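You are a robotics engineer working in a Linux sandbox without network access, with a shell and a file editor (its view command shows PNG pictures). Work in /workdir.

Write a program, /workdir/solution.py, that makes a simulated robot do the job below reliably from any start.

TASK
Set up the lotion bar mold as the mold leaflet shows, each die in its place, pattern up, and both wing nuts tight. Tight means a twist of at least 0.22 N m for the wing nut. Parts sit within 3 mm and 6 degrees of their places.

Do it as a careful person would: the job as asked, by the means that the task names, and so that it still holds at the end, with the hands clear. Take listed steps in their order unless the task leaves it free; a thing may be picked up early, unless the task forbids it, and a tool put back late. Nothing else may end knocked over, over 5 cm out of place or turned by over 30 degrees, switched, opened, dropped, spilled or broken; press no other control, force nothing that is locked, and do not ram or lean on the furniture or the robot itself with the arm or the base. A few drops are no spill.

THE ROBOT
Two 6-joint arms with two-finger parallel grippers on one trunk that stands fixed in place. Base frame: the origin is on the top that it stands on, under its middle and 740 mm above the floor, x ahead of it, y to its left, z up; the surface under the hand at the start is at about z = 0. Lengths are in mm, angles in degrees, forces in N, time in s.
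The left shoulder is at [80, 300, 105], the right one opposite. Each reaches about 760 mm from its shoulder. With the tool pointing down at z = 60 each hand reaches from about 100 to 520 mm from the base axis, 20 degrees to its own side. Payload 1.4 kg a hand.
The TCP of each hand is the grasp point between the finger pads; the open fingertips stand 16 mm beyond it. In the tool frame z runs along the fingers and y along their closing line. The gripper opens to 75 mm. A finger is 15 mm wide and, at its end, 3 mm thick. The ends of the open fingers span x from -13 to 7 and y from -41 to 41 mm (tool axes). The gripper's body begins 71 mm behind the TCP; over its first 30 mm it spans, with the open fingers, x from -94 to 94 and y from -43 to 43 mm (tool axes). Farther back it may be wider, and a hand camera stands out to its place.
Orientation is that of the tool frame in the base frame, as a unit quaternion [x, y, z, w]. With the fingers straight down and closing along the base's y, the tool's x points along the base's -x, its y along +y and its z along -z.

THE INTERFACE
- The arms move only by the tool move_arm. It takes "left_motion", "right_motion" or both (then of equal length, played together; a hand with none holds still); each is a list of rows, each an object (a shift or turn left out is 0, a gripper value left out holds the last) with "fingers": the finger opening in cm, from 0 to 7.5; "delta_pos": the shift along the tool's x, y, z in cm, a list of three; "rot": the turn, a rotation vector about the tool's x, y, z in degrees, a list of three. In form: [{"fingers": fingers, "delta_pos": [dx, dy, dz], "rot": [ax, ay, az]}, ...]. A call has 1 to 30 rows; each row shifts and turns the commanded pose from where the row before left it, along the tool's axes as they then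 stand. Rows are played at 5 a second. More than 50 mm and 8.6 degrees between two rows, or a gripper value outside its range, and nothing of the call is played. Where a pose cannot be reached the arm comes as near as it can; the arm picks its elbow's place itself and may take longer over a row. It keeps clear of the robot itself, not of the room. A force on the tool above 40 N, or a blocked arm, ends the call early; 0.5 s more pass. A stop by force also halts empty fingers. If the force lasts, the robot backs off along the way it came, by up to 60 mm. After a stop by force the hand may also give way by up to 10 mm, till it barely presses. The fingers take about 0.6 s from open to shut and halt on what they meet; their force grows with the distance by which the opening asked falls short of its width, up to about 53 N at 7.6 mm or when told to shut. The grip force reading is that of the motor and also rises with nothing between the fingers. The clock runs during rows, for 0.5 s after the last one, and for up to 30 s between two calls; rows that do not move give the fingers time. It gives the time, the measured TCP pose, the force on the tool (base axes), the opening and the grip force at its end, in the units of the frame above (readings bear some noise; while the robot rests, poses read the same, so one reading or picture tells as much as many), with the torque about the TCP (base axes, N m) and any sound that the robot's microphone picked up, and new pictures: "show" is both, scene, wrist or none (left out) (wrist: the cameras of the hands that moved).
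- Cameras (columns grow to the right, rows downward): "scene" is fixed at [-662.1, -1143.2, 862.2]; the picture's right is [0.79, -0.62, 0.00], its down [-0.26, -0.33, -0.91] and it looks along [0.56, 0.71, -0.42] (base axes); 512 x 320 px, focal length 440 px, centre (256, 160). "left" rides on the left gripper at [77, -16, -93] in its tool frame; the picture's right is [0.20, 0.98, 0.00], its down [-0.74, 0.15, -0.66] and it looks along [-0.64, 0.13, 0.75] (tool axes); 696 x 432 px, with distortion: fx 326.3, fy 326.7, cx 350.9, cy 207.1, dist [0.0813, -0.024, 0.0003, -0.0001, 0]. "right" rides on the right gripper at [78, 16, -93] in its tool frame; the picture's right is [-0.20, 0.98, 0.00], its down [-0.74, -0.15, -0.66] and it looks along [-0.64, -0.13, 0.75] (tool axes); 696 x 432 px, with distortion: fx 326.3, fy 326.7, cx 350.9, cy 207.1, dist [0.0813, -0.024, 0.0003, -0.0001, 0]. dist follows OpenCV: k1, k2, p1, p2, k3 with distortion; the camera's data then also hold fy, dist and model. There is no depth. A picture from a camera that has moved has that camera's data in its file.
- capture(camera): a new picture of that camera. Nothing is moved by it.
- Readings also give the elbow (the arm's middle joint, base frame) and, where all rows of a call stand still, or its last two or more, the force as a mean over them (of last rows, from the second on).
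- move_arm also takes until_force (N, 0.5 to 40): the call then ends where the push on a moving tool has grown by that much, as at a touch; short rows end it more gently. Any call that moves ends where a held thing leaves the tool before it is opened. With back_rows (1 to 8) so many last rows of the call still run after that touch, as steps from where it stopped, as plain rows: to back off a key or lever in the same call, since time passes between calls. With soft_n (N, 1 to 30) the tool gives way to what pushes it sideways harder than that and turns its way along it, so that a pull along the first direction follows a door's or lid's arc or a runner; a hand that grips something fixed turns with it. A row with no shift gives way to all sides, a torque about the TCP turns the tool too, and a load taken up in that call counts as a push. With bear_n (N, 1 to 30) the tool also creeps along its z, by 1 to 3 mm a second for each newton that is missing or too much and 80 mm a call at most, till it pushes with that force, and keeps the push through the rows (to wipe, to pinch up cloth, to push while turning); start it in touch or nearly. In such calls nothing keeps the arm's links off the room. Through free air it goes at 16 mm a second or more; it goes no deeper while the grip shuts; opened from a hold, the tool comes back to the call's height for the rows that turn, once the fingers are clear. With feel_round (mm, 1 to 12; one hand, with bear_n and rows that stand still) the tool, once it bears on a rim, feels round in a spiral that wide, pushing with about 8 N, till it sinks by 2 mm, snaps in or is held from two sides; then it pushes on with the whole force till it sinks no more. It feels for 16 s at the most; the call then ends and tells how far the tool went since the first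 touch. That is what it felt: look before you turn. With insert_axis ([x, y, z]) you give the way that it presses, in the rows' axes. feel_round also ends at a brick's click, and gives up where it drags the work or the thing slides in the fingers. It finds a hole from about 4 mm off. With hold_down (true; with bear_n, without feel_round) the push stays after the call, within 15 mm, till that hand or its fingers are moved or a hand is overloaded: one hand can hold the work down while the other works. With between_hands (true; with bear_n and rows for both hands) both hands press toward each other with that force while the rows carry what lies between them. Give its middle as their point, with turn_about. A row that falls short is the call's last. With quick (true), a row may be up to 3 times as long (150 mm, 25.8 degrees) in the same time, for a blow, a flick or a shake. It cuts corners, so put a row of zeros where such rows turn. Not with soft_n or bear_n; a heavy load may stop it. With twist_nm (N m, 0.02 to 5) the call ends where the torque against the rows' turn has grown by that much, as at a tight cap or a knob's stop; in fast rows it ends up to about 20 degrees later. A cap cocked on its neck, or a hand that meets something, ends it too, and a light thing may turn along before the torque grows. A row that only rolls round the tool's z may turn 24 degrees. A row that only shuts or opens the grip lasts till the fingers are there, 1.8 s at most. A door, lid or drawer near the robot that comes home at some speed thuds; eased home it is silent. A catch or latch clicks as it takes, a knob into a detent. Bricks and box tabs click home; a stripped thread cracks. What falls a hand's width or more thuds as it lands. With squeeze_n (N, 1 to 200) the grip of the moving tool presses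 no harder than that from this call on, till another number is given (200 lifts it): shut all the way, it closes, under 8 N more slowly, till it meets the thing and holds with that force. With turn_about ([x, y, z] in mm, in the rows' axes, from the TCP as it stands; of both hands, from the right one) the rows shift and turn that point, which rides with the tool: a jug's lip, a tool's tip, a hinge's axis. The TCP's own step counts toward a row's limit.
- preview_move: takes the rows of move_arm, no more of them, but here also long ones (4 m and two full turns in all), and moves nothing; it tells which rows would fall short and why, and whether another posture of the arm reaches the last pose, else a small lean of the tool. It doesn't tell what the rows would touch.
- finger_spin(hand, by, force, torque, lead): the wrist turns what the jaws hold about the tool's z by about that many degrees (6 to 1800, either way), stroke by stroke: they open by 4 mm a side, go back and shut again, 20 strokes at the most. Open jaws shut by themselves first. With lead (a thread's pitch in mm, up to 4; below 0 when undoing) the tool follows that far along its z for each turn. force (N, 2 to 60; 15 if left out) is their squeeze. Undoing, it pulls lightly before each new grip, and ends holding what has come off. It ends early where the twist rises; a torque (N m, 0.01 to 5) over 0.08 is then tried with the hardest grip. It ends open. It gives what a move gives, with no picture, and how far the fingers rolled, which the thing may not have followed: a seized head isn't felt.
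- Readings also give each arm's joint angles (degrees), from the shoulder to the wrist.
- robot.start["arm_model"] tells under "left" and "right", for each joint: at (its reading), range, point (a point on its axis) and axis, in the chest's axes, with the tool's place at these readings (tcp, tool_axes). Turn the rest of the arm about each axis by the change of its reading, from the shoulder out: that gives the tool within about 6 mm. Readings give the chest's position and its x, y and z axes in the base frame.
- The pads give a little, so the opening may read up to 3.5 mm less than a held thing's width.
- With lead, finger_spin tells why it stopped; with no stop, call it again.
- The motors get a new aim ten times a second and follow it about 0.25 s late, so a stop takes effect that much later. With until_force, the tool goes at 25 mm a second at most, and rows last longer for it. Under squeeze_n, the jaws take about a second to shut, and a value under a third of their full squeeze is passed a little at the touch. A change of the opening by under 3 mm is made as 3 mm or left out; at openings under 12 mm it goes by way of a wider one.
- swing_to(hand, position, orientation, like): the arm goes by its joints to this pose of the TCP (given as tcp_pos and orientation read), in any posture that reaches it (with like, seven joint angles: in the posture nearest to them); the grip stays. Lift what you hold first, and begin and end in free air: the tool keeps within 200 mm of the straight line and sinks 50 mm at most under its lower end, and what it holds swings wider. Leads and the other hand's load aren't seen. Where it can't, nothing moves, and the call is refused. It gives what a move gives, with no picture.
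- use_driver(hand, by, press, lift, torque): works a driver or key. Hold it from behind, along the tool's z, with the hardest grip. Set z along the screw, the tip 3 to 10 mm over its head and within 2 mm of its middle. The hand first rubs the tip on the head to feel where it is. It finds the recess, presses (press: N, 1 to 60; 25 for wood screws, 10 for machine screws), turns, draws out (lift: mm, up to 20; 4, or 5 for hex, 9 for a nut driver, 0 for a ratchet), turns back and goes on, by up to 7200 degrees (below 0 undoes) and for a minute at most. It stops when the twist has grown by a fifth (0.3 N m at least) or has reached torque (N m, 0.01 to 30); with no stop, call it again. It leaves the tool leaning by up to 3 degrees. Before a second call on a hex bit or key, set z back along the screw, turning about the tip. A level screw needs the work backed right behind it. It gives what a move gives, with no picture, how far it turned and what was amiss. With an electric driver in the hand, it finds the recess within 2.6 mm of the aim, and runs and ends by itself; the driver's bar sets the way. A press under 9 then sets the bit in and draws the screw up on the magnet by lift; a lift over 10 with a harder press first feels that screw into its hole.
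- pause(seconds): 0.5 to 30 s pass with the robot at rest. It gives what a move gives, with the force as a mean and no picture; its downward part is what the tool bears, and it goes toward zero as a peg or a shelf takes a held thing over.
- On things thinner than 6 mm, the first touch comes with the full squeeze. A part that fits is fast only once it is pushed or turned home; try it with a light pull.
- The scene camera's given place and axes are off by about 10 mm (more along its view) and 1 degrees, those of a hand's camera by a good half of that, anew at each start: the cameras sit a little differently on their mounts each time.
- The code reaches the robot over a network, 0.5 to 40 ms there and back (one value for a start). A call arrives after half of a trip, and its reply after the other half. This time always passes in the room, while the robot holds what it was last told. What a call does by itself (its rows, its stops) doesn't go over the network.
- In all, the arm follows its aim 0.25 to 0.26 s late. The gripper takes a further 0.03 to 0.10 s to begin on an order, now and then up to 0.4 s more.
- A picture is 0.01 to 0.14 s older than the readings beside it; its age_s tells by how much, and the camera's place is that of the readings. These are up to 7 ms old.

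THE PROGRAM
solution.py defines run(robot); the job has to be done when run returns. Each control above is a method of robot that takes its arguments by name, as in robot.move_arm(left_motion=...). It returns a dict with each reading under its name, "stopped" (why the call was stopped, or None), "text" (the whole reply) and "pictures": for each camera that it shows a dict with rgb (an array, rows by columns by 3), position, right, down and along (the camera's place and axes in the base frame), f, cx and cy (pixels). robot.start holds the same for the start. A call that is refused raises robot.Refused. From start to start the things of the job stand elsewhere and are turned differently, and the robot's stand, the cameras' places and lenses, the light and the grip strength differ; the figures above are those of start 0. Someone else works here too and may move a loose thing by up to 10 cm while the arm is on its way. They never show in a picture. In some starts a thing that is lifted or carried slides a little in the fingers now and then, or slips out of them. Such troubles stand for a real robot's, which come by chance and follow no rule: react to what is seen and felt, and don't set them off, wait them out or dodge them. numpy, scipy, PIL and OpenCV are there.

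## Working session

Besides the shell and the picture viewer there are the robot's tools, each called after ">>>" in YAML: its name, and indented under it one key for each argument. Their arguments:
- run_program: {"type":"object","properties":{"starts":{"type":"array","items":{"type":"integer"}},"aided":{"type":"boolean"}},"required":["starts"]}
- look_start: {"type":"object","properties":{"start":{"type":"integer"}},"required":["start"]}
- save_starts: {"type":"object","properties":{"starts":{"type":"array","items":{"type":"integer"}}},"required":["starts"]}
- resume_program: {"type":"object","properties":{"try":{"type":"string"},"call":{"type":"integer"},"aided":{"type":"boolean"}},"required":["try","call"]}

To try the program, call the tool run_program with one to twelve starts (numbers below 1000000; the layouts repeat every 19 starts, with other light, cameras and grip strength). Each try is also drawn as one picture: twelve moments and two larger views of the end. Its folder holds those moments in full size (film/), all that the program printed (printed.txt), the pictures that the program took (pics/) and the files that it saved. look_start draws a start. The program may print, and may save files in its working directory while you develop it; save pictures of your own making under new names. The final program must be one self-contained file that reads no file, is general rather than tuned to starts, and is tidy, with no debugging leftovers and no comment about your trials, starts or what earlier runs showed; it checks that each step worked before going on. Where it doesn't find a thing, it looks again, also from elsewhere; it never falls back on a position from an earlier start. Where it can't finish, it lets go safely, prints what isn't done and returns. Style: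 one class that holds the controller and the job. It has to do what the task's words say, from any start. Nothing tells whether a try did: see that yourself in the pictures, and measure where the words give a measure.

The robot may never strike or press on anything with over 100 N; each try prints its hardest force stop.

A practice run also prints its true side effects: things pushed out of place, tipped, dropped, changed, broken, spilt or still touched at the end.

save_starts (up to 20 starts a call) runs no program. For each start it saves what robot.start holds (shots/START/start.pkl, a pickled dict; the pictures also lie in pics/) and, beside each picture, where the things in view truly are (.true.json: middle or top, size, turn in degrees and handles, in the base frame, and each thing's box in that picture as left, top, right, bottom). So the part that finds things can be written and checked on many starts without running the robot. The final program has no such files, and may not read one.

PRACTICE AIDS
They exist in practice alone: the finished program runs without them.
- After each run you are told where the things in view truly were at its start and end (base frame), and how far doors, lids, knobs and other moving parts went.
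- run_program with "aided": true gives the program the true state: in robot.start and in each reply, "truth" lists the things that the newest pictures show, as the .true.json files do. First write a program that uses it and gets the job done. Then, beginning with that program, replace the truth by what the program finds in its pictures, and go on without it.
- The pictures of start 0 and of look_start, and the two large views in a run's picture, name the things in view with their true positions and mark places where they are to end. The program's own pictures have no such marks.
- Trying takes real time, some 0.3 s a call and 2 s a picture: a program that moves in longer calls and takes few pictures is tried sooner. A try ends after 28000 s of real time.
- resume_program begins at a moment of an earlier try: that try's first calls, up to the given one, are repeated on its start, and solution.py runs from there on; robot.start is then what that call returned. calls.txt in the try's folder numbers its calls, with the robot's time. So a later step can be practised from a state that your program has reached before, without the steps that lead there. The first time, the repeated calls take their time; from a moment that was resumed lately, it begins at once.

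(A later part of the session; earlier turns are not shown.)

```bash
cd /workdir && ls src dev && wc -l src/*.py && cat src/a_geo.py
```

```text
dev:
ba.py
cal.pkl
ch.py
d1.py
d2.py
d3.py
dies.pk
dv.py
e1.py
e2.py
e3.py
e4.py
e5.py
e6.py
e7.py
e8.py
f1.py
fing.pkl
fits.pkl
fr.py
grid.py
h1.py
h2.py
h3.py
hist.pkl
hook.py
kin.py
kin2.pkl
kincal.pkl
l1.py
l2.py
l3.py
lay.py
leafviews.pkl
lg.sh
lib0.py
m1.py
mk.py
n1.py
n2.py
n3.py
n4.py
n5.py
nutdata.pkl
nutdata2.pkl
o1.py
p1.py
p2.py
p3.py
p4.py
p5.py
p6.py
p7.py
plate1.pkl
q.py
r1.py
rp.py
s1.py
sl.py
sub.py
t1.py
t10.py
t11.py
t2.py
t3.py
t4.py
t5.py
t6.py
t7.py
t8.py
t9.py
tr.py
v1.py
v2.py
vz.py
w1.py
x1.py
x2.py
x3.py

src:
a_geo.py
b_cam.py
c_fit.py
d_ctl.py
e_job.py
f_nut.py
g_run.py
z_end.py
  168 src/a_geo.py
  138 src/b_cam.py
  353 src/c_fit.py
  311 src/d_ctl.py
  601 src/e_job.py
  115 src/f_nut.py
   64 src/g_run.py
    4 src/z_end.py
 1754 total
"""Sets up the lotion bar mold: dies, walls, dividers, clamp frame and wing nuts.

The right hand brings the small parts within reach of the left hand, which assembles.
Everything is found with the hand cameras, by fitting box models to the pictures.
Poses are 4 x 4 matrices; lengths are in mm and angles in degrees.
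"""
from collections import namedtuple
from contextlib import suppress
from functools import cache, partial
from itertools import combinations, islice, product
from types import SimpleNamespace

import cv2
import numpy as np
from numpy.linalg import inv, norm
from scipy.optimize import least_squares
from scipy.spatial.transform import Rotation

LEFT, RIGHT = 'left', 'right'
OTHER = {LEFT: RIGHT, RIGHT: LEFT}


# ---------------------------------------------------------------- poses

def pose(x=0.0, y=0.0, z=0.0, yaw=0.0):
    c, s = np.cos(np.radians(yaw)), np.sin(np.radians(yaw))
    return np.array([[c, -s, 0, x], [s, c, 0, y], [0, 0, 1, z], [0, 0, 0, 1]])


def exp_pose(step):
    """The pose of a shift and a rotation vector."""
    T = np.eye(4)
    T[:3, :3] = cv2.Rodrigues(np.radians(np.array(step[3:], float)))[0]
    T[:3, 3] = step[:3]
    return T


def log_pose(T):
    return np.r_[T[:3, 3], Rotation.from_matrix(T[:3, :3]).as_rotvec(degrees=True)]


def adjoint(T):
    """Turns a small step in the axes of T into the same step in the axes that T is given in."""
    R = T[:3, :3]
    return np.block([[R, np.radians(np.cross(T[:3, 3], R.T).T)], [np.zeros((3, 3)), R]])


def tilt(x=0.0, y=0.0):
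    return exp_pose([0, 0, 0, x, y, 0])


def apply(T, points):
    return np.asarray(points, float) @ T[:3, :3].T + T[:3, 3]


def yaw_of(T):
    return np.degrees(np.arctan2(T[1, 0], T[0, 0]))


def wrap(angle, period=360):
    return (angle + period / 2) % period - period / 2


def level(T, z=None):
    """The pose with its tilt taken out, and at height z if that is given."""
    return pose(T[0, 3], T[1, 3], T[2, 3] if z is None else z, yaw_of(T))


def turned_like(T, other):
    """The pose, or the same turned half round if that is more like the other one."""
    return T @ pose(yaw=180) if T[:2, 0] @ other[:2, 0] < 0 else T


def apart(A, B):
    return norm(A[:2, 3] - B[:2, 3])


DOWN = np.diag([-1.0, 1.0, -1.0, 1.0])  # the tool with its fingers down, facing +x


# ---------------------------------------------------------------- the arms

ARM_BASE = {LEFT: np.array([60.0, 300.0, 105.0]), RIGHT: np.array([60.0, -300.0, 105.0])}
MIRROR = {LEFT: -1, RIGHT: 1}
SHOULDER, UPPER_ARM, FOREARM, WRIST_LINK, ELBOW_BEND = 20.0, 264.0, 252.2, 74.2, np.radians(13.76)
WRIST_TO_TCP = np.array([44.4, 0.0, 166.0])
JOINT_MIN = np.array([-148.0, -88, 2, -88, 2, -118])
JOINT_MAX = np.array([173.0, 118, 175, 88, 178, 118])


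def forward_kinematics(hand, joints):
    pan, lift, elbow, bend, swing, roll = np.radians(joints)
    side = MIRROR[hand]
    out = np.array([np.cos(pan), side * np.sin(pan), 0])
    across = np.array([-out[1], out[0], 0])

    def ray(angle):
        return np.sin(angle) * out + [0, 0, np.cos(angle)]

    total = lift + elbow + bend
    wrist = (ARM_BASE[hand] + SHOULDER * out + UPPER_ARM * ray(lift)
             + FOREARM * ray(lift + elbow - ELBOW_BEND) + WRIST_LINK * ray(total))
    z = np.sin(swing) * ray(total) + side * np.cos(swing) * across
    ahead = ray(total - np.pi / 2)
    x = -np.cos(roll) * ahead - side * np.sin(roll) * np.cross(z, ahead)
    T = np.eye(4)
    T[:3, :3] = np.c_[x, np.cross(z, x), z]
    T[:3, 3] = wrist + T[:3, :3] @ WRIST_TO_TCP
    return T


def inverse_kinematics(hand, T):
    """Joint angles for a tool pose; beyond reach the elbow comes out straight."""
    side = MIRROR[hand]
    wrist = apply(T, -WRIST_TO_TCP) - ARM_BASE[hand]
    pan = np.arctan2(wrist[1], wrist[0])
    out = np.array([np.cos(pan), np.sin(pan), 0])
    x, z = T[:3, 0], T[:3, 2]
    total = np.arctan2(z @ out, z[2]) % (2 * np.pi)
    swing = np.arccos(np.clip(side * (z[1] * out[0] - z[0] * out[1]), -1, 1))
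    r = norm(wrist[:2]) - SHOULDER - WRIST_LINK * np.sin(total)
    h = wrist[2] - WRIST_LINK * np.cos(total)
    fold = np.arccos(np.clip((r * r + h * h - UPPER_ARM ** 2 - FOREARM ** 2) / (2 * UPPER_ARM * FOREARM), -1, 1))
    lift = np.arctan2(r, h) - np.arctan2(FOREARM * np.sin(fold), UPPER_ARM + FOREARM * np.cos(fold))
    elbow = fold + ELBOW_BEND
    ahead = -np.cos(total) * out + [0, 0, np.sin(total)]
    roll = np.arctan2(np.cross(x, ahead) @ z, -ahead @ x)
    return np.degrees([side * pan, lift, elbow, total - lift - elbow, swing, side * roll])


def joint_margin(joints):
    """Degrees left to the nearest joint limit or to a stretched elbow."""
    return min((joints - JOINT_MIN).min(), (JOINT_MAX - joints).min(), joints[2] - 25)


# How large an arm's errors may be: joint zeros, sag of two joints, height and tilt of its foot, camera mount.
ERROR_SPREAD = np.array([1.5, 1.5, 1.5, 2.5, 2, 2.5, 0.7, 0.7, 5, 0.5, 0.5, 0.4, 0.2, 0.5, 0.25, 0.25, 0.25])


def true_pose(hand, read, errors):
    """Where the tool is when its pose is read as `read`."""
    joints = inverse_kinematics(hand, read)
    upper = UPPER_ARM * np.sin(np.radians(joints[1])) - 60
    fore = FOREARM * np.sin(np.radians(joints[1] + joints[2]) - ELBOW_BEND) - 220
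    sag = [0, errors[6] * (upper + 0.6 * fore) / 300, errors[7] * fore / 500, 0, 0, 0]
    foot = pose(*ARM_BASE[hand][:2]) @ exp_pose([0, 0, *errors[8:11], 0]) @ pose(*-ARM_BASE[hand][:2])
    return foot @ forward_kinematics(hand, joints + errors[:6] + sag) @ inv(forward_kinematics(hand, joints)) @ read


def motor_pose(hand, T, errors):
    """The pose to ask for so that the tool truly comes to T."""
    read = T
    for _ in range(3):
        read = T @ inv(true_pose(hand, read, errors)) @ read
    return read


def polar_pose(hand, azimuth, radius, z, pitch=0.0, roll=0.0):
    """A tool pose told from the foot of the arm; pitch tips the fingers outward."""
    return (pose(*ARM_BASE[hand][:2], 0, azimuth) @ pose(radius, 0, z) @ tilt(y=-pitch)
            @ pose(yaw=roll) @ DOWN)


def bearing(hand, T):
    """Azimuth and radius of a pose, told from the foot of the arm."""
    x, y = T[:2, 3] - ARM_BASE[hand][:2]
    return np.degrees(np.arctan2(y, x)), np.hypot(x, y)
```

```bash
cd /workdir && cat src/d_ctl.py
```

```text
# ---------------------------------------------------------------- the job

OPEN = 75.0
LOOSE = [30, 30, 20, 4, 4, 8]  # how far a part may be from its guess before the arm is calibrated
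LYING = [20, 20, 3, 0.7, 0.7, 8]  # and after, when it rests on something level
# Where the hands look about from: azimuth, radius, height and pitch.
LOOKOUTS = {LEFT: [(-30, 240, 170, 7), (-65, 190, 170, 7), (-30, 150, 170, 9), (35, 150, 170, 9), (35, 250, 170, 7)],
            RIGHT: [(5, 240, 170, 7), (10, 150, 170, 9), (50, 160, 170, 9), (40, 270, 170, 7)]}
PARKING = {LEFT: (10, 230, 150, 4), RIGHT: (0, 230, 150, 4)}
TABLE, GRAIN = ((0, -300), (600, 560)), 4
POLE = 215.0  # from a stud to the point about which the plate turns when that stud is dragged
# For each kind of part: the TCP's height on it, the tool's turn, its shift toward the camera,
# the width between the fingers and how far they open to take it.
Grip = namedtuple('Grip', 'height turn shift width opening')
GRIPS = {'die': Grip(19, 0, 0, 34, 56), 'wall': Grip(46, 0, 48, 11, 36), 'divider': Grip(43, 0, 4.5, 6, 28),
         'frame': Grip(17, 90, 0, 62.5, OPEN), 'nut': Grip(18, 0, 0, 17, 40)}
PADS = pose(z=9)  # where the fingers touch a part, in the tool frame
# How a part that has fallen can be handled: the lines across which it can be gripped, as (axis, height, width),
# and the ways it can lie, as (what points up, turns still needed, degrees by which it may be let go too early).
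X, Y, Z = np.eye(3)
HANDLES = {'die': [(X, 7, 48), (Y, 7, 34), (Z, 7, 14)], 'divider': [(X, 20, 42.8), (Z, 20, 40), (Y, 20, 6)],
           'nut': [(X, 17, 41), (Y, 7, 17)]}
RESTS = {'die': [(Z, 0, 33), (Y, 1, 12), (-Y, 1, 12), (X, 1, 9), (-X, 1, 9), (-Z, 2, 0)],
         'divider': [(Z, 0, 4), (-Z, 0, 4), (Y, 1, 40), (-Y, 1, 40), (X, 1, 0), (-X, 1, 0)],
         'nut': [(Z, 0, 35), (np.array([0, 0.93, -0.37]), 1, 0), (np.array([0, -0.93, -0.37]), 1, 0)]}
PITCHES = 0, 14, -14, 28, -28, 35, 42
TAPS = [(0, 0)] * 2 + [(r * np.cos(2.4 * k), r * np.sin(2.4 * k)) for k, r in enumerate(np.linspace(0.6, 2, 16))]
TAP_DEPTH = 5.0
FRAME_TOP, THREAD_TOP, THREAD_PITCH = 48.0, 55.5, 1.25  # above its thread a stud is plain
HUB_GRIP, CLEAR_OF_WINGS, WING_PLAY = pose(z=19.5) @ DOWN, 52.0, 20
# Twists as the wrist reads them, friction included. Beyond the full one the plate would turn on the table.
FIRM_TWIST, FULL_TWIST = 0.5, 0.8
WORKSPACE = (30, -420), (490, 680)
HANDOVER = (190, 10, 0)  # about here both hands reach the table with ease
POST_RADIUS = 50.0  # the robot's own post stands at the origin


class MoldJob:
    """Drives the arms and builds the mold. RuntimeError stands for a step that cannot be done."""

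    def __init__(self, robot):
        self.robot = robot
        self.reply = robot.start
        hands = LEFT, RIGHT
        self.aim = {hand: read_tool(self.reply, hand) for hand in hands}  # as the motors count it
        self.nominal = {hand: inv(self.aim[hand]) @ read_camera(self.reply['pictures'][hand]) for hand in hands}
        self.errors = {hand: np.zeros(len(ERROR_SPREAD)) for hand in hands}
        self.sightings = {hand: [] for hand in hands}
        self.surveys = {hand: [] for hand in hands}
        self.held = {hand: None for hand in hands}  # (model, its pose in the tool frame)
        self.mount, self.cast = {}, {}
        self.lookouts = {hand: list(LOOKOUTS[hand]) for hand in hands}
        self.plate = self.room = None
        self.lost = None  # near here a part may lie astray
        self.placed = []  # (model, its pose in the plate's frame)

    # ------------------------------------------------------------ moving

    def tool(self, hand):
        return true_pose(hand, read_tool(self.reply, hand), self.errors[hand])

    def aimed(self, hand):
        return true_pose(hand, self.aim[hand], self.errors[hand])

    def gap(self, hand):
        return self.reply[hand + '_finger_gap']

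    def joints_for(self, hand, T):
        return inverse_kinematics(hand, motor_pose(hand, T, self.errors[hand]))

    def reaches(self, hand, T, margin=2):
        return joint_margin(self.joints_for(hand, T)) > margin

    def leaned(self, hand, T):
        """The pose, with the fingers tipped outward as far as it takes to reach it."""
        pivot = pose(*T[:3, 3], bearing(hand, T)[0])
        for pitch in range(0, 45, 2):
            tipped = pivot @ tilt(y=-pitch) @ inv(pivot) @ T
            if joint_margin(self.joints_for(hand, tipped) * [1, 1, 1, 1, 1, 0]) > 2:
                return tipped
        raise RuntimeError(f'the {hand} hand cannot reach {T[:3, 3].round()}')

    def play(self, hand, motor_poses, fingers=None, **options):
        """Runs through the poses, one a row. Tells whether all of them were played."""
        for first in range(0, len(motor_poses), 30):
            path = [self.aim[hand]] + motor_poses[first:first + 30]
            steps = [log_pose(inv(a) @ b).round(5) for a, b in zip(path, path[1:])]
            grip = {} if fingers is None else {'fingers': float(np.clip(fingers, 0, OPEN)) / 10}
            rows = [{'delta_pos': (step[:3] / 10).tolist(), 'rot': step[3:].tolist(), **grip} for step in steps]
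            self.reply = self.robot.move_arm(**{hand + '_motion': rows}, **options)
            halted = self.reply['stopped'] or any(key.startswith(hand + ' hand') for key in self.reply)
            self.aim[hand] = read_tool(self.reply, hand) if halted else path[-1]
            if halted: say('HALT', self.robot.n, hand, self.reply['stopped'], [(k, v) for k, v in self.reply.items() if k.startswith(hand + ' hand')])
            model = self.held[hand] and self.held[hand][0]
            if model and self.gap(hand) < 2:
                self.held[hand], self.lost = None, self.tool(hand)
                raise RuntimeError(f'the {model.name} has slipped out of the {hand} hand')
            if halted:
                return False
        return True

    def straight(self, hand, *targets, step=20.0, **options):
        """Goes in straight lines through the targets, by `step` mm a row."""
        path = [self.aim[hand]]
        for target in targets:
            start, end = path[-1], motor_pose(hand, target, self.errors[hand])
            change = log_pose(inv(start) @ end)
            count = int(max(norm(change[:3]) / step, norm(change[3:]) / min(step, 7))) + 1
            path += [start @ exp_pose(change * k / count) for k in range(1, count + 1)]
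        return self.play(hand, path[1:], **options)

    def swing(self, hand, target, **options):
        """Goes to the target by the joints, which keeps the wrist's roll within its range."""
        start, end = inverse_kinematics(hand, self.aim[hand]), self.joints_for(hand, target)
        change = abs(end - start)
        count = int(max((change[0] + change[5] + change[4] + abs((end - start)[1:4].sum())) / 7.5,
                        (change[0] + change[1] + change[2]) / 5)) + 1
        return self.play(hand, [forward_kinematics(hand, start + (end - start) * k / count)
                                for k in range(1, count + 1)], **options)

    def travel(self, hand, target, fingers=None):
        """Goes up, across and down to the target, above the studs and whatever else stands about."""
        hanging = 17.0
        if self.held[hand]:
            model, grip = self.held[hand]
            hanging = max(hanging, apply(grip, model.corners)[:, 2].max())
        height = hanging + PLATE_TOP + STUD_HEIGHT + 15

        def above(T):
            return self.leaned(hand, pose(z=max(0, height - T[2, 3])) @ T)

        for _ in range(2):
            here = self.aimed(hand)
            done = here[2, 3] > height - 3 or self.straight(hand, above(here), step=25)
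            if done and self.swing(hand, above(target), fingers=fingers):
                if target[2, 3] >= height or self.straight(hand, target, step=25):
                    return
                break
            height = max(height, self.aimed(hand)[2, 3]) + 40
        raise RuntimeError(f'the {hand} hand is blocked on its way')

    def settle(self, hand, target, within=0.4):
        """Aims off by what the joints lag, till the readings agree with a nearby target."""
        for _ in range(4):
            miss = log_pose(inv(self.tool(hand)) @ target)
            if norm(miss[:3]) < within and norm(miss[3:]) < within:
                break
            self.straight(hand, self.aimed(hand) @ exp_pose(miss), step=10)

    def relax(self, hand):
        """Aims at where the tool is, so that it presses on nothing."""
        self.straight(hand, self.tool(hand), step=10)

    def lag(self, hand):
        """How far the tool is above its aim: it sags in free air, and is held up by what it presses on."""
        return self.tool(hand)[2, 3] - self.aimed(hand)[2, 3]

    def ease_off(self, hand, free):
        """Stops pressing down; `free` is the lag in free air."""
        self.straight(hand, pose(z=max(self.lag(hand) - free - 0.5, 0)) @ self.aimed(hand))

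    def park(self, hand):
        target = self.leaned(hand, polar_pose(hand, *PARKING[hand]))
        if apart(self.aimed(hand), target) > 5:
            self.travel(hand, target)

    def set_fingers(self, hand, opening, **options):
        self.play(hand, [self.aim[hand]] * 2, opening, **options)

    # ------------------------------------------------------------ looking

    def look(self, hand):
        picture = self.robot.capture(camera=hand)['pictures'][hand]
        view = develop(picture)
        view.read = read_camera(picture) @ inv(self.nominal[hand])
        mask_gripper(view, self.mount[hand], self.gap(hand))
        if hand in self.cast:
            self.ready(hand, view)
        return view

    def ready(self, hand, view):
        """Gives a view its camera's pose and its colours, by the calibration as it stands."""
        view.camera = self.camera(hand, view.read, self.errors[hand])
        if not hasattr(view, 'colours'):
            view.colours = (log_colours(view) - self.cast[hand]).astype(np.float32)
        return view

    def camera(self, hand, read, errors):
        return true_pose(hand, read, errors) @ exp_pose(errors[11:]) @ self.mount[hand]

    def find_mount(self, hand):
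        for lookout in LOOKOUTS[hand]:
            self.travel(hand, self.leaned(hand, polar_pose(hand, *lookout)), OPEN)
            view = develop(self.robot.capture(camera=hand)['pictures'][hand])
            self.mount[hand], quality = fit_mount(view, self.nominal[hand], self.gap(hand))
            if quality > 0.7:
                return
        raise RuntimeError(f'the {hand} camera does not show the fingers')

    def survey(self, hand, turn=0):
        """Looks over this hand's side of the table, from lookouts that are turned by `turn`."""
        views = []
        for azimuth, *rest in LOOKOUTS[hand]:
            self.travel(hand, self.leaned(hand, polar_pose(hand, azimuth + turn, *rest)), OPEN)
            views.append(self.look(hand))
        self.cast.setdefault(hand, table_colour(views))
        self.surveys[hand] = [self.ready(hand, view) for view in views]

    def candidates(self, view, model, z, region=WORKSPACE, spread=LYING):
        """Good fits of a model that rests at about height z in the view."""
        fits = [settle_fit(view, model, guess, spread)
                for score, guess in detect(view, model, z, *region, most=7) if score > 0.25]
        return [found for found in fits if found.quality > 0.68 and found.seen > 0.45]

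    def calibrate(self, hand):
        """Finds the arm's errors from all sightings of things that lay still at a known height."""
        sightings, count = self.sightings[hand], len(ERROR_SPREAD)
        keys = list(dict.fromkeys(sighting.key for sighting in sightings))
        first = [next(sighting.pose for sighting in sightings if sighting.key == key) for key in keys]
        floor = np.diag([0.4, 0.4, 0.4, 0.12, 0.12, 0.12]) ** 2
        weights = [np.linalg.cholesky(inv(inv(sighting.information + 1e-4 * np.eye(6)) + floor)).T for sighting in sightings]

        def misses(x):
            places = {key: T @ pose(dx, dy, 0, turn) for key, T, (dx, dy, turn) in zip(keys, first, x[count:].reshape(-1, 3))}
            off = np.array([weight @ log_pose(inv(self.camera(hand, sighting.read, x[:count]) @ sighting.seen) @ places[sighting.key])
                            for weight, sighting in zip(weights, sightings)])
            return np.r_[(off / (1 + (off ** 2).sum(1, keepdims=True) / 25) ** 0.25).ravel(), x[:count] / ERROR_SPREAD]

        start = np.r_[self.errors[hand], np.zeros(3 * len(keys))]
        self.errors[hand] = least_squares(misses, start, max_nfev=20).x[:count]
        for view in self.surveys[hand]:
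            self.ready(hand, view)

    def study(self, hand, models, z, stations):
        """Looks at things that lie together from several sides, and calibrates the arm on them."""
        for attempt in range(3):
            if attempt:
                self.survey(hand, 15 * (-1) ** attempt)
            found = [(fitted.quality * fitted.seen, fitted.pose) for view in self.surveys[hand]
                     for model in models for fitted in self.candidates(view, model, z, spread=LOOSE)]
            if not found:
                continue
            places = np.array([T[:2, 3] for _, T in found])
            azimuth, radius = bearing(hand, pose(*np.median(places, axis=0)))
            batch, good = len(self.sightings[hand]), 0
            for turn, shift, *rest in stations:
                self.travel(hand, self.leaned(hand, polar_pose(hand, azimuth + turn, max(radius + shift, 150), *rest)))
                view = self.look(hand)
                self.surveys[hand].append(view)
                before = len(self.sightings[hand])
                for model in models:
                    for fitted in self.candidates(view, model, z, spread=LOOSE)[:1]:
                        self.note(hand, (batch, model.name), view, model, fitted, z)
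                if len(self.sightings[hand]) > before:
                    good += 1
                    self.calibrate(hand)
            if good >= len(stations) - 2 and good >= 2:
                return
        raise RuntimeError(f'the {hand} hand does not find the {models[0].name}')

    def note(self, hand, name, view, model, fitted, z):
        """Keeps a sighting; a thing that has been moved since counts as another thing."""
        key, T, information = (name, len(self.sightings[hand])), fitted.pose, fitted.information
        for earlier in self.sightings[hand]:
            turn = wrap(yaw_of(T) - yaw_of(earlier.pose))
            if earlier.key[0] == name and apart(T, earlier.pose) < 25 and abs(wrap(turn, model.period)) < 8:
                key = earlier.key
                if abs(turn) > 90:
                    flip = np.diag([-1, -1, 1, -1, -1, 1])
                    T, information = T @ pose(yaw=180), flip @ information @ flip
                break
        self.sightings[hand].append(SimpleNamespace(key=key, read=view.read, seen=inv(view.camera) @ T,
                                                    information=information, pose=level(T, z)))

    def get_bearings(self):
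        for hand in RIGHT, LEFT:
            self.find_mount(hand)
            self.survey(hand)
        self.study(RIGHT, list(DIES.values()), TRAY_TOP,
                   [(0, -20, 120, 0, 0), (15, 20, 80, 0, 70), (-15, 20, 80, 0, -70), (0, 10, 70, 0, 0), (0, -60, 120, 20, 0)])
        self.park(RIGHT)
        with suppress(RuntimeError):  # the plate alone will do
            self.study(LEFT, [FRAME], RAIL_TOP, [(0, -60, 130, 6, 0), (0, -20, 90, 0, 30), (0, -10, 90, 0, -30)])
        self.study(LEFT, [PLATE], PLATE_TOP,
                   [(0, 0, 135, 0, 0), (0, -20, 125, 0, 80), (0, -20, 125, 0, -80), (0, -70, 170, 18, 0), (-15, 20, 120, 0, 30), (15, -40, 120, 0, -30)])
        last = self.sightings[LEFT][-1]
        self.plate = level(self.camera(LEFT, last.read, self.errors[LEFT]) @ last.seen, PLATE_TOP)
        self.map_table()

    def read_leaflet(self):
        """The dies' colours in their order along the plate."""
        for pitch, azimuth in product((35, 25, 45), (-5, 12, -22)):
            self.travel(LEFT, polar_pose(LEFT, azimuth, 320, 175, pitch), OPEN)
            colours = read_die_order(self.look(LEFT))
            if colours:
                return colours
        raise RuntimeError('the leaflet cannot be read')

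    def map_table(self):
        """Maps how far each spot is from all that is not bare table, leaving out the plate."""
        bare = seen = 0.01
        for view in self.surveys[LEFT] + self.surveys[RIGHT]:
            bare += from_above(view, membership(view, 'table') * view.clear, *TABLE, 0, GRAIN)
            seen += from_above(view, view.clear, *TABLE, 0, GRAIN)
        free = cv2.medianBlur(((bare > 0.35 * seen) & (seen > 0.5)).astype(np.uint8), 5)
        paint(free, (apply(self.plate, PLATE.corners * [1.15, 1.5, 1])[:, :2] - TABLE[0]) / GRAIN)
        self.room = cv2.distanceTransform(np.pad(free, 1), cv2.DIST_L2, 5)[1:-1, 1:-1] * GRAIN

    def room_at(self, points):
        return sample(self.room, (np.reshape(points, (-1, 3))[:, :2] - TABLE[0]) / GRAIN)
```

```bash
cd /workdir && sed -n 1,330p src/e_job.py
```

```text
    # ------------------------------------------------------------ the plate

    def built(self):
        """The things on the plate, as (model, pose)."""
        return [(STUDS, self.plate)] + [(model, self.plate @ seat) for model, seat in self.placed]

    def in_hand(self, hand, view):
        """What the hand holds, as a list of (model, pose) at the time of the view."""
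        if not self.held[hand]:
            return []
        model, grip = self.held[hand]
        return [(model, view.camera @ inv(self.mount[hand]) @ grip)]

    def follow_plate(self, view):
        """Fits the plate near where it was, or else the frame that hides it. Tells whether it is there."""
        held = self.in_hand(LEFT, view)
        marks = [(without(view, self.built() + held), PLATE, np.eye(4), 0)]
        for seat in [seat for model, seat in self.placed if model is FRAME]:
            marks.append((without(view, [thing for thing in self.built() if thing[0] in (STUDS, NUT)] + held), FRAME_OUTLINE, seat, 0.45))
        for (slack, reaches), (shown, model, seat, colourless) in product(((5, [8, 4]), (15, [32, 24, 16, 8, 4])), marks):
            fitted = fit(shown, model, level(self.plate, PLATE_TOP) @ seat, [slack, slack, 0.7, 0.3, 0.3, 3],
                         reaches + [3, 2, 2], colourless=colourless)
            say('   plate', round(fitted.quality, 2), round(fitted.across, 2), round(fitted.seen, 2), log_pose(inv(self.plate @ seat) @ fitted.pose), model.name)
            if fitted.quality > 0.75 and fitted.across > 0.6 and fitted.seen > 0.04:
                self.plate = fitted.pose @ inv(seat)
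                return True
        return False

    def find_plate(self):
        """Looks at the whole plate from above, wherever it has got to."""
        last = self.plate
        azimuth, radius = bearing(LEFT, last)
        for turn, shift in [(0, -20), (0, -60), (15, -20), (-15, -20), (0, 30), (0, -110)]:
            self.travel(LEFT, self.leaned(LEFT, polar_pose(LEFT, azimuth + turn, max(radius + shift, 160), 150, 4)))
            view = self.look(LEFT)
            bare = without(view, self.in_hand(LEFT, view))
            guesses = [turned_like(settle_fit(bare, PLATE_OUTLINE, guess, LYING).pose, last)
                       for _, guess in detect(bare, PLATE, PLATE_TOP, last[:2, 3] - 130, last[:2, 3] + 130)]
            for self.plate in guesses + [last]:
                if self.follow_plate(view):
                    return
        raise RuntimeError('the plate is not to be found')

    @staticmethod
    def awkwardness(plate):
        """How far the plate is from lying across the left arm, with both studs in easy reach."""
        azimuth, radius = bearing(LEFT, plate)
        return (max(0, abs(wrap(yaw_of(plate) - azimuth - 90, 180)) - 6) + max(0, radius - 315, 250 - radius) / 2.5
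                + 2 * max(0, -38 - azimuth))

    @staticmethod
    def off_plate(plate, points):
        """How far the nearest of the points is from the plate's outline."""
        return norm(np.maximum(abs(apply(inv(plate), points)) - PLATE.corners.max(0), 0)[:, :2], axis=1).min()

    def plan_drag(self):
        """The best straight drag by one stud, as tool poses. The plate trails like a cart on a pole."""
        height = max([0] + [seat[2, 3] + model.height for model, seat in self.placed]) + 20
        plans = []
        for side, heading in product((0, 180), range(-110, 111, 10)):
            stud = level(self.plate, PLATE_TOP) @ pose(yaw=side) @ pose(STUD_X)
            step, path = (stud @ pose(yaw=heading))[:2, 0] * 10, [stud]
            for count in range(1, 21):
                swerve = np.degrees((path[-1][:2, 1] @ step) / POLE)
                path.append(pose(*step) @ path[-1] @ pose(yaw=swerve))
                plate = path[-1] @ pose(-STUD_X)
                if self.room_at(apply(plate, PLATE_OUTLINE.points[::4])).min() < min(3 * count, 12):
                    break
                crowding = max(0, 100 - self.off_plate(plate, [HANDOVER])) / 5
                plans.append((self.awkwardness(plate) + crowding + 0.1 * count, path[:]))
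        for _, path in sorted(plans, key=lambda plan: plan[0]):
            for roll in sorted(range(0, 360, 30), key=lambda roll: abs(self.joints_for(LEFT, path[len(path) // 2] @ pose(yaw=roll) @ DOWN)[5])):
                poses = [T @ pose(0, 0, height, roll) @ DOWN for T in path]
                if all(self.reaches(LEFT, T, 6) for T in (poses[0], poses[-1], poses[len(path) // 2])):
                    return poses
                break
        raise RuntimeError('there is no room to move the plate')

    def set_plate(self):
        """Drags the plate by its studs till the left arm can do every step on it."""
        for drags in range(8):
            if self.awkwardness(self.plate) < (20 if self.placed else max(9, 3 * drags)):
                return
            poses, before = self.plan_drag(), self.plate
            self.travel(LEFT, self.leaned(LEFT, pose(z=PLATE_TOP + STUD_HEIGHT + 25 - poses[0][2, 3]) @ poses[0]), 50)
            if self.follow_plate(self.look(LEFT)) and apart(self.plate, before) < 8 and self.straight(LEFT, poses[0], step=15):
                self.set_fingers(LEFT, 0)
                if self.gap(LEFT) > 3:
                    self.straight(LEFT, *poses[1:], step=8)
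                    state(self, LEFT, poses[-1], 'dragged')
                    for _ in range(2):
                        lag = poses[-1][:3, 3] - self.tool(LEFT)[:3, 3]
                        self.straight(LEFT, pose(*0.6 * lag) @ self.aimed(LEFT), step=5)
                        state(self, LEFT, poses[-1], 'dragged')
                    self.plate = level(poses[-1] @ inv(poses[0]) @ before, PLATE_TOP)
                    self.relax(LEFT)
                self.set_fingers(LEFT, 50)
            say('planned', self.plate[:3, 3], yaw_of(self.plate), self.awkwardness(self.plate))
            self.find_plate()
            say('found', self.plate[:3, 3], yaw_of(self.plate), self.awkwardness(self.plate))
        raise RuntimeError('the plate cannot be brought within reach')

    # ------------------------------------------------------------ fetching parts

    @staticmethod
    def rest_height(view, model, T):
        """The height of what a loose part stands on: the table, or else its tray."""
        turn = np.arange(36) * np.pi / 18
        ring = apply(level(T, 0), np.c_[np.cos(turn), np.sin(turn), 0 * turn] * (abs(model.corners).max(0) + 10))
        pixels = project(view, apply(inv(view.camera), ring))
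        if sample(membership(view, 'table') * view.clear, pixels).sum() > 0.45 * sample(view.clear, pixels).sum():
            return 0.0
        return RAIL_TOP if model is FRAME else TRAY_TOP

    def spot(self, hand, view, model, region=WORKSPACE):
        """The poses of the loose parts of this kind that stand upright in the view."""
        view = without(view, self.built() + [(PLATE, self.plate)])
        poses = []
        for rough in self.candidates(view, model, RAIL_TOP if model is FRAME else TRAY_TOP / 2, region):
            guess = level(rough.pose, self.rest_height(view, model, rough.pose))
            fitted = fit(view, model, guess, [8, 8, 1, 0.5, 0.5, 5], [4, 3, 2], start=rough.pose)
            say('   spot', model.name, round(fitted.quality, 2), round(fitted.seen, 2), rough.pose[:3, 3], fitted.pose[:3, 3], round(yaw_of(fitted.pose), 1))
            if fitted.quality > 0.68 and not (model.kind == 'die' and shows_pocket(view, fitted.pose)):
                poses.append(level(fitted.pose, guess[2, 3]))
        return poses

    def search(self, model):
        """Looks for a loose part from lookout after lookout, the last good one first. None if it only lies astray."""
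        for turn in 0, 15, -15:
            for hand in (LEFT, RIGHT) if model in (WALL, FRAME) else (RIGHT, LEFT):
                self.park(OTHER[hand])
                for lookout in self.lookouts[hand]:
                    self.travel(hand, self.leaned(hand, polar_pose(hand, lookout[0] + turn, *lookout[1:])), OPEN)
                    view = self.look(hand)
                    poses = self.spot(hand, view, model)
                    if poses:
                        self.lookouts[hand].sort(key=lambda other: other != lookout)
                        return min(poses, key=lambda T: bearing(hand, T)[1])
                    if model.kind in RESTS and self.lost is None:
                        self.lost = next(iter(blobs_on_table(self.sift(hand, view, model)[0], model.colour)), None)
            if self.lost is not None:
                return None
        raise RuntimeError(f'no {model.name} is to be found')

    def is_clear(self, T, gap, margin=4, others=()):
        """Whether a gripper at this pose keeps off the robot's post, the mold and other things."""
        points = apply(T, gripper_points(gap))
        for model, place in self.built() + [(PLATE, self.plate), *others]:
            local = apply(inv(place), points)
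            for solid in model.solids:
                low, high = solid.corners.min(0) - [margin, margin, 99], solid.corners.max(0) + [margin, margin, margin / 4]
                if ((local > low) & (local < high)).all(1).any():
                    return False
        return norm(points[:, :2], axis=1).min() > POST_RADIUS

    def plan_grip(self, hand, model, T, seat=None):
        """The tool's pose in the part's frame for taking it at T, and for the seat if one is given."""
        height, turn, shift, _, opening = GRIPS[model.kind]
        steepest = 30 if seat is None or model is FRAME else 0 if model is WALL else 12
        for pitch in sorted(range(-steepest, steepest + 1, 6), key=abs):
            options = []
            for flip in (0, 180):
                grip = pose(0, 0, height, turn + flip) @ DOWN @ pose(shift) @ tilt(y=pitch)
                margin = min(joint_margin(self.joints_for(hand, pose(z=z) @ T @ grip)) for z in (0, 25))
                if seat is not None:
                    margin = min(margin, max(joint_margin(self.joints_for(hand, way @ grip)) for way in self.ways(model, seat)))
                options.append((margin, grip))
            for margin, grip in sorted(options, key=lambda option: -option[0]):
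                if margin > 4 and self.is_clear(T @ grip, opening):
                    return grip
        return None

    def ways(self, model, seat, lift=0):
        """The poses that a part may have at its seat, `lift` above it."""
        return [self.plate @ seat @ pose(z=lift, yaw=turn) for turn in range(0, 360, model.period)]

    def refit_held(self, hand, view, fresh=False):
        """Fits the held part in the tool frame. Tells whether it is there.

        In a fresh grip it may be off to any side; later it can only slide down or pivot between the pads.
        """
        model, grip = self.held[hand]
        pads = view.camera @ inv(self.mount[hand]) @ PADS
        spread = [1.5, 0.4, 0.8, 0.5, 1, 0.7] if fresh else [0.3, 0.3, 1.5, 0.4, 1.5, 0.5]

        def slid(x, z, pitch):
            return fit(view, altered(model, lowest=model.lowest if fresh else -1), pads @ exp_pose([x, 0, z, 0, pitch, 0]) @ inv(PADS) @ grip,
                       spread, [4, 3, 2, 2], colourless=0.45, axes=inv(grip) @ PADS, around=self.built())

        best = still = slid(0, 0, 0)
        if still.usable < 15:
            return False
        if still.across < 0.6 or still.quality < 0.7:
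            slides = product((0, -2.5, 2.5, -5, 5), [0], (0, -4, 4)) if fresh else product([0], (0, 2.5, -2.5, 5, 8), (0, -4, 4))
            for slide in sorted(slides, key=norm)[1:]:
                other = slid(*slide)
                if other.hits >= still.hits and other.quality + other.across > best.quality + best.across + 0.08:
                    best = other
                if best.quality > 0.92 and best.across > 0.85:
                    break
            say('   held sought')
        say('   held', 'fresh' * fresh, round(best.quality, 2), round(best.across, 2), log_pose(inv(pads) @ best.pose @ inv(grip) @ PADS), self.gap(hand))
        if best.quality > 0.6:
            self.held[hand] = model, PADS @ inv(pads) @ best.pose
        return best.quality > 0.6

    def pick(self, hand, model, T, seat=None):
        """Takes the part that was seen at T. Tells whether the hand now holds it."""
        width, opening = GRIPS[model.kind][3:]
        self.park(OTHER[hand])
        for _ in range(4):
            grip = self.plan_grip(hand, model, T, seat)
            if grip is None:
                return False
            above = self.leaned(hand, pose(z=model.height + 35 - grip[2, 3]) @ T @ grip)
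            self.travel(hand, above, OPEN)
            poses = self.spot(hand, self.look(hand), model, (T[:2, 3] - 120, T[:2, 3] + 120))
            if not poses:
                return False
            seen = min(poses, key=lambda other: apart(other, T))
            if model.period == 180:
                seen = turned_like(seen, T)
            moved, T = apart(seen, T) > 8 or abs(wrap(yaw_of(seen) - yaw_of(T))) > 6, seen
            if not moved:
                break
        else:
            return False
        self.straight(hand, pose(z=model.height + 21 - grip[2, 3]) @ T @ grip, step=10, fingers=opening)
        self.straight(hand, T @ grip, step=10)
        self.settle(hand, T @ grip, 0.7)
        state(self, hand, T @ grip, 'at part')
        self.set_fingers(hand, 0)
        state(self, hand, T @ grip, 'gripped')
        if abs(self.gap(hand) - width) < 3:
            self.held[hand] = model, inv(grip)
            self.refit_held(hand, self.look(hand), fresh=True)
            self.straight(hand, pose(z=22) @ T @ grip, step=8)
            if self.refit_held(hand, self.look(hand)):
                return True
            self.straight(hand, T @ grip, step=8)
        self.release(hand, opening)
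        return False

    def release(self, hand, opening):
        """Opens the fingers and draws them off what they held."""
        self.held[hand] = None
        self.set_fingers(hand, opening)
        self.straight(hand, self.aimed(hand) @ pose(z=-26), step=10)

    def free_spot(self, hand, model, grip, rest, handy):
        """A `handy` pose on bare table, lying as `rest` does, at which a hand can set a part down, or None."""
        spine = [[x, 0, 0] for x in np.linspace(-1, 1, 7) * max(model.radius - 35, 0)]
        options = []
        for x, y, turn in product(range(120, 440, 15), range(-100, 121 if hand == RIGHT else 500, 15), (0, 20, -20, 40, -40, 70, -70, 100, -100)):
            T = pose(x, y, 0, bearing(hand, pose(x, y))[0] + turn - yaw_of(rest @ grip @ DOWN)) @ rest
            points = apply(T, spine)
            room = min(self.room_at(points).min(), self.off_plate(self.plate, points), 60)
            reach = max(bearing(side, T)[1] for side in (LEFT, hand))
            if room > 32 and reach < 400 and bearing(LEFT, T)[1] > 210:
                options.append((max(reach - 360, 0) / 4 + max(210 - np.hypot(x, y), 0) / 2.5 + reach / 100 + abs(turn) / 20 - room, T))
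        options.sort(key=lambda option: option[0])
        # The plate's pose is known in the left arm's terms, so the right hand keeps wider of it.
        spots = (T for margin, (_, T) in product((28, 16, 6) if hand == RIGHT else (6,), options)
                 if self.reaches(hand, T @ grip, 4) and self.is_over_bare_table(T @ grip) and self.is_clear(T @ grip, OPEN, margin))
        return next(filter(handy, islice(spots, 600)), None)

    def is_over_bare_table(self, T):
        """Whether the gripper's body at this pose is above the table, and low only where that is bare."""
        points = gripper_points(OPEN)
        body = apply(T, points[points[:, 2] < -40])
        low = body[body[:, 2] < 35]
        return not len(low) or low[:, 2].min() > 2 and self.room_at(low).min() > 0

    def set_down(self, hand, rest=np.eye(4), handy=lambda T: True):
        """Sets a hand's part down on bare table, and tells where."""
        model = self.held[hand][0]
        for _ in range(5):
            T = self.free_spot(hand, model, inv(self.held[hand][1]), rest, handy)
            if T is None:
                break
            self.travel(hand, self.leaned(hand, pose(z=55) @ T @ inv(self.held[hand][1])))
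            view = self.look(hand)
            self.refit_held(hand, view)
            view = without(view, self.in_hand(hand, view) + self.built())
            footprint = np.array(list(product(*np.linspace(-1, 1, 9) * (abs(model.corners[:, :2]).max(0)[:, None] + 8), [0])))
            pixels = project(view, apply(inv(view.camera) @ level(T, 0), footprint))
            say('   footprint', (sample(view.clear, pixels) > 0.99).sum(), sample((1 - membership(view, 'table')) * view.clear, pixels).sum())
            hover = pose(z=6) @ T @ inv(self.held[hand][1])
            if (sample((1 - membership(view, 'table')) * view.clear, pixels).sum() < 8
                    and self.straight(hand, hover, step=10) and self.tool(hand)[2, 3] < hover[2, 3] + 5):
                self.settle(hand, hover, 0.7)
                free = self.lag(hand)
                self.straight(hand, pose(z=-10) @ self.aimed(hand), step=2.5)
                state(self, hand, pose(z=-6) @ hover, 'set down')
                self.ease_off(hand, free)
                self.release(hand, min(self.gap(hand) + 22, OPEN))
                return T
            cv2.circle(self.room, ((T[:2, 3] - TABLE[0]) / GRAIN).astype(int).tolist(), 12, 0, -1)
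        raise RuntimeError(f'there is no room to set the {model.name} down')

    def fetch(self, model, seat):
        """Gets a part into the left hand."""
        def handy(T):
            return self.plan_grip(LEFT, model, T, seat) is not None

        for _ in range(8):
            T = None if self.lost is None else self.recover(model)
            if T is None and (T := self.search(model)) is None:
                continue
            if not handy(T) or bearing(LEFT, T)[1] > 400 and model not in (WALL, FRAME):
                hands = [hand for hand in (RIGHT, LEFT) if self.plan_grip(hand, model, T) is not None]
                if not hands:
                    raise RuntimeError(f'the {model.name} lies where no hand can grip it')
                if not self.pick(hands[0], model, T):
                    self.lost = T
                    continue
                T = self.set_down(hands[0], handy=handy)
            if self.pick(LEFT, model, T, seat):
                return
            self.lost = T
        raise RuntimeError(f'the {model.name} cannot be picked up')

    # ------------------------------------------------------------ parts that have fallen

    def sift(self, hand, view, model):
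        """The view without the parts of a model's colour that stand as they should, and the loose ones among those."""
        loose = [(other, T) for other in (WALL, FRAME, DIVIDER, NUT, *DIES.values()) if other.colour == model.colour
                 for T in self.spot(hand, view, other)]
        return without(view, [thing for thing in self.built() + loose if thing[0].colour == model.colour], 2), loose
```

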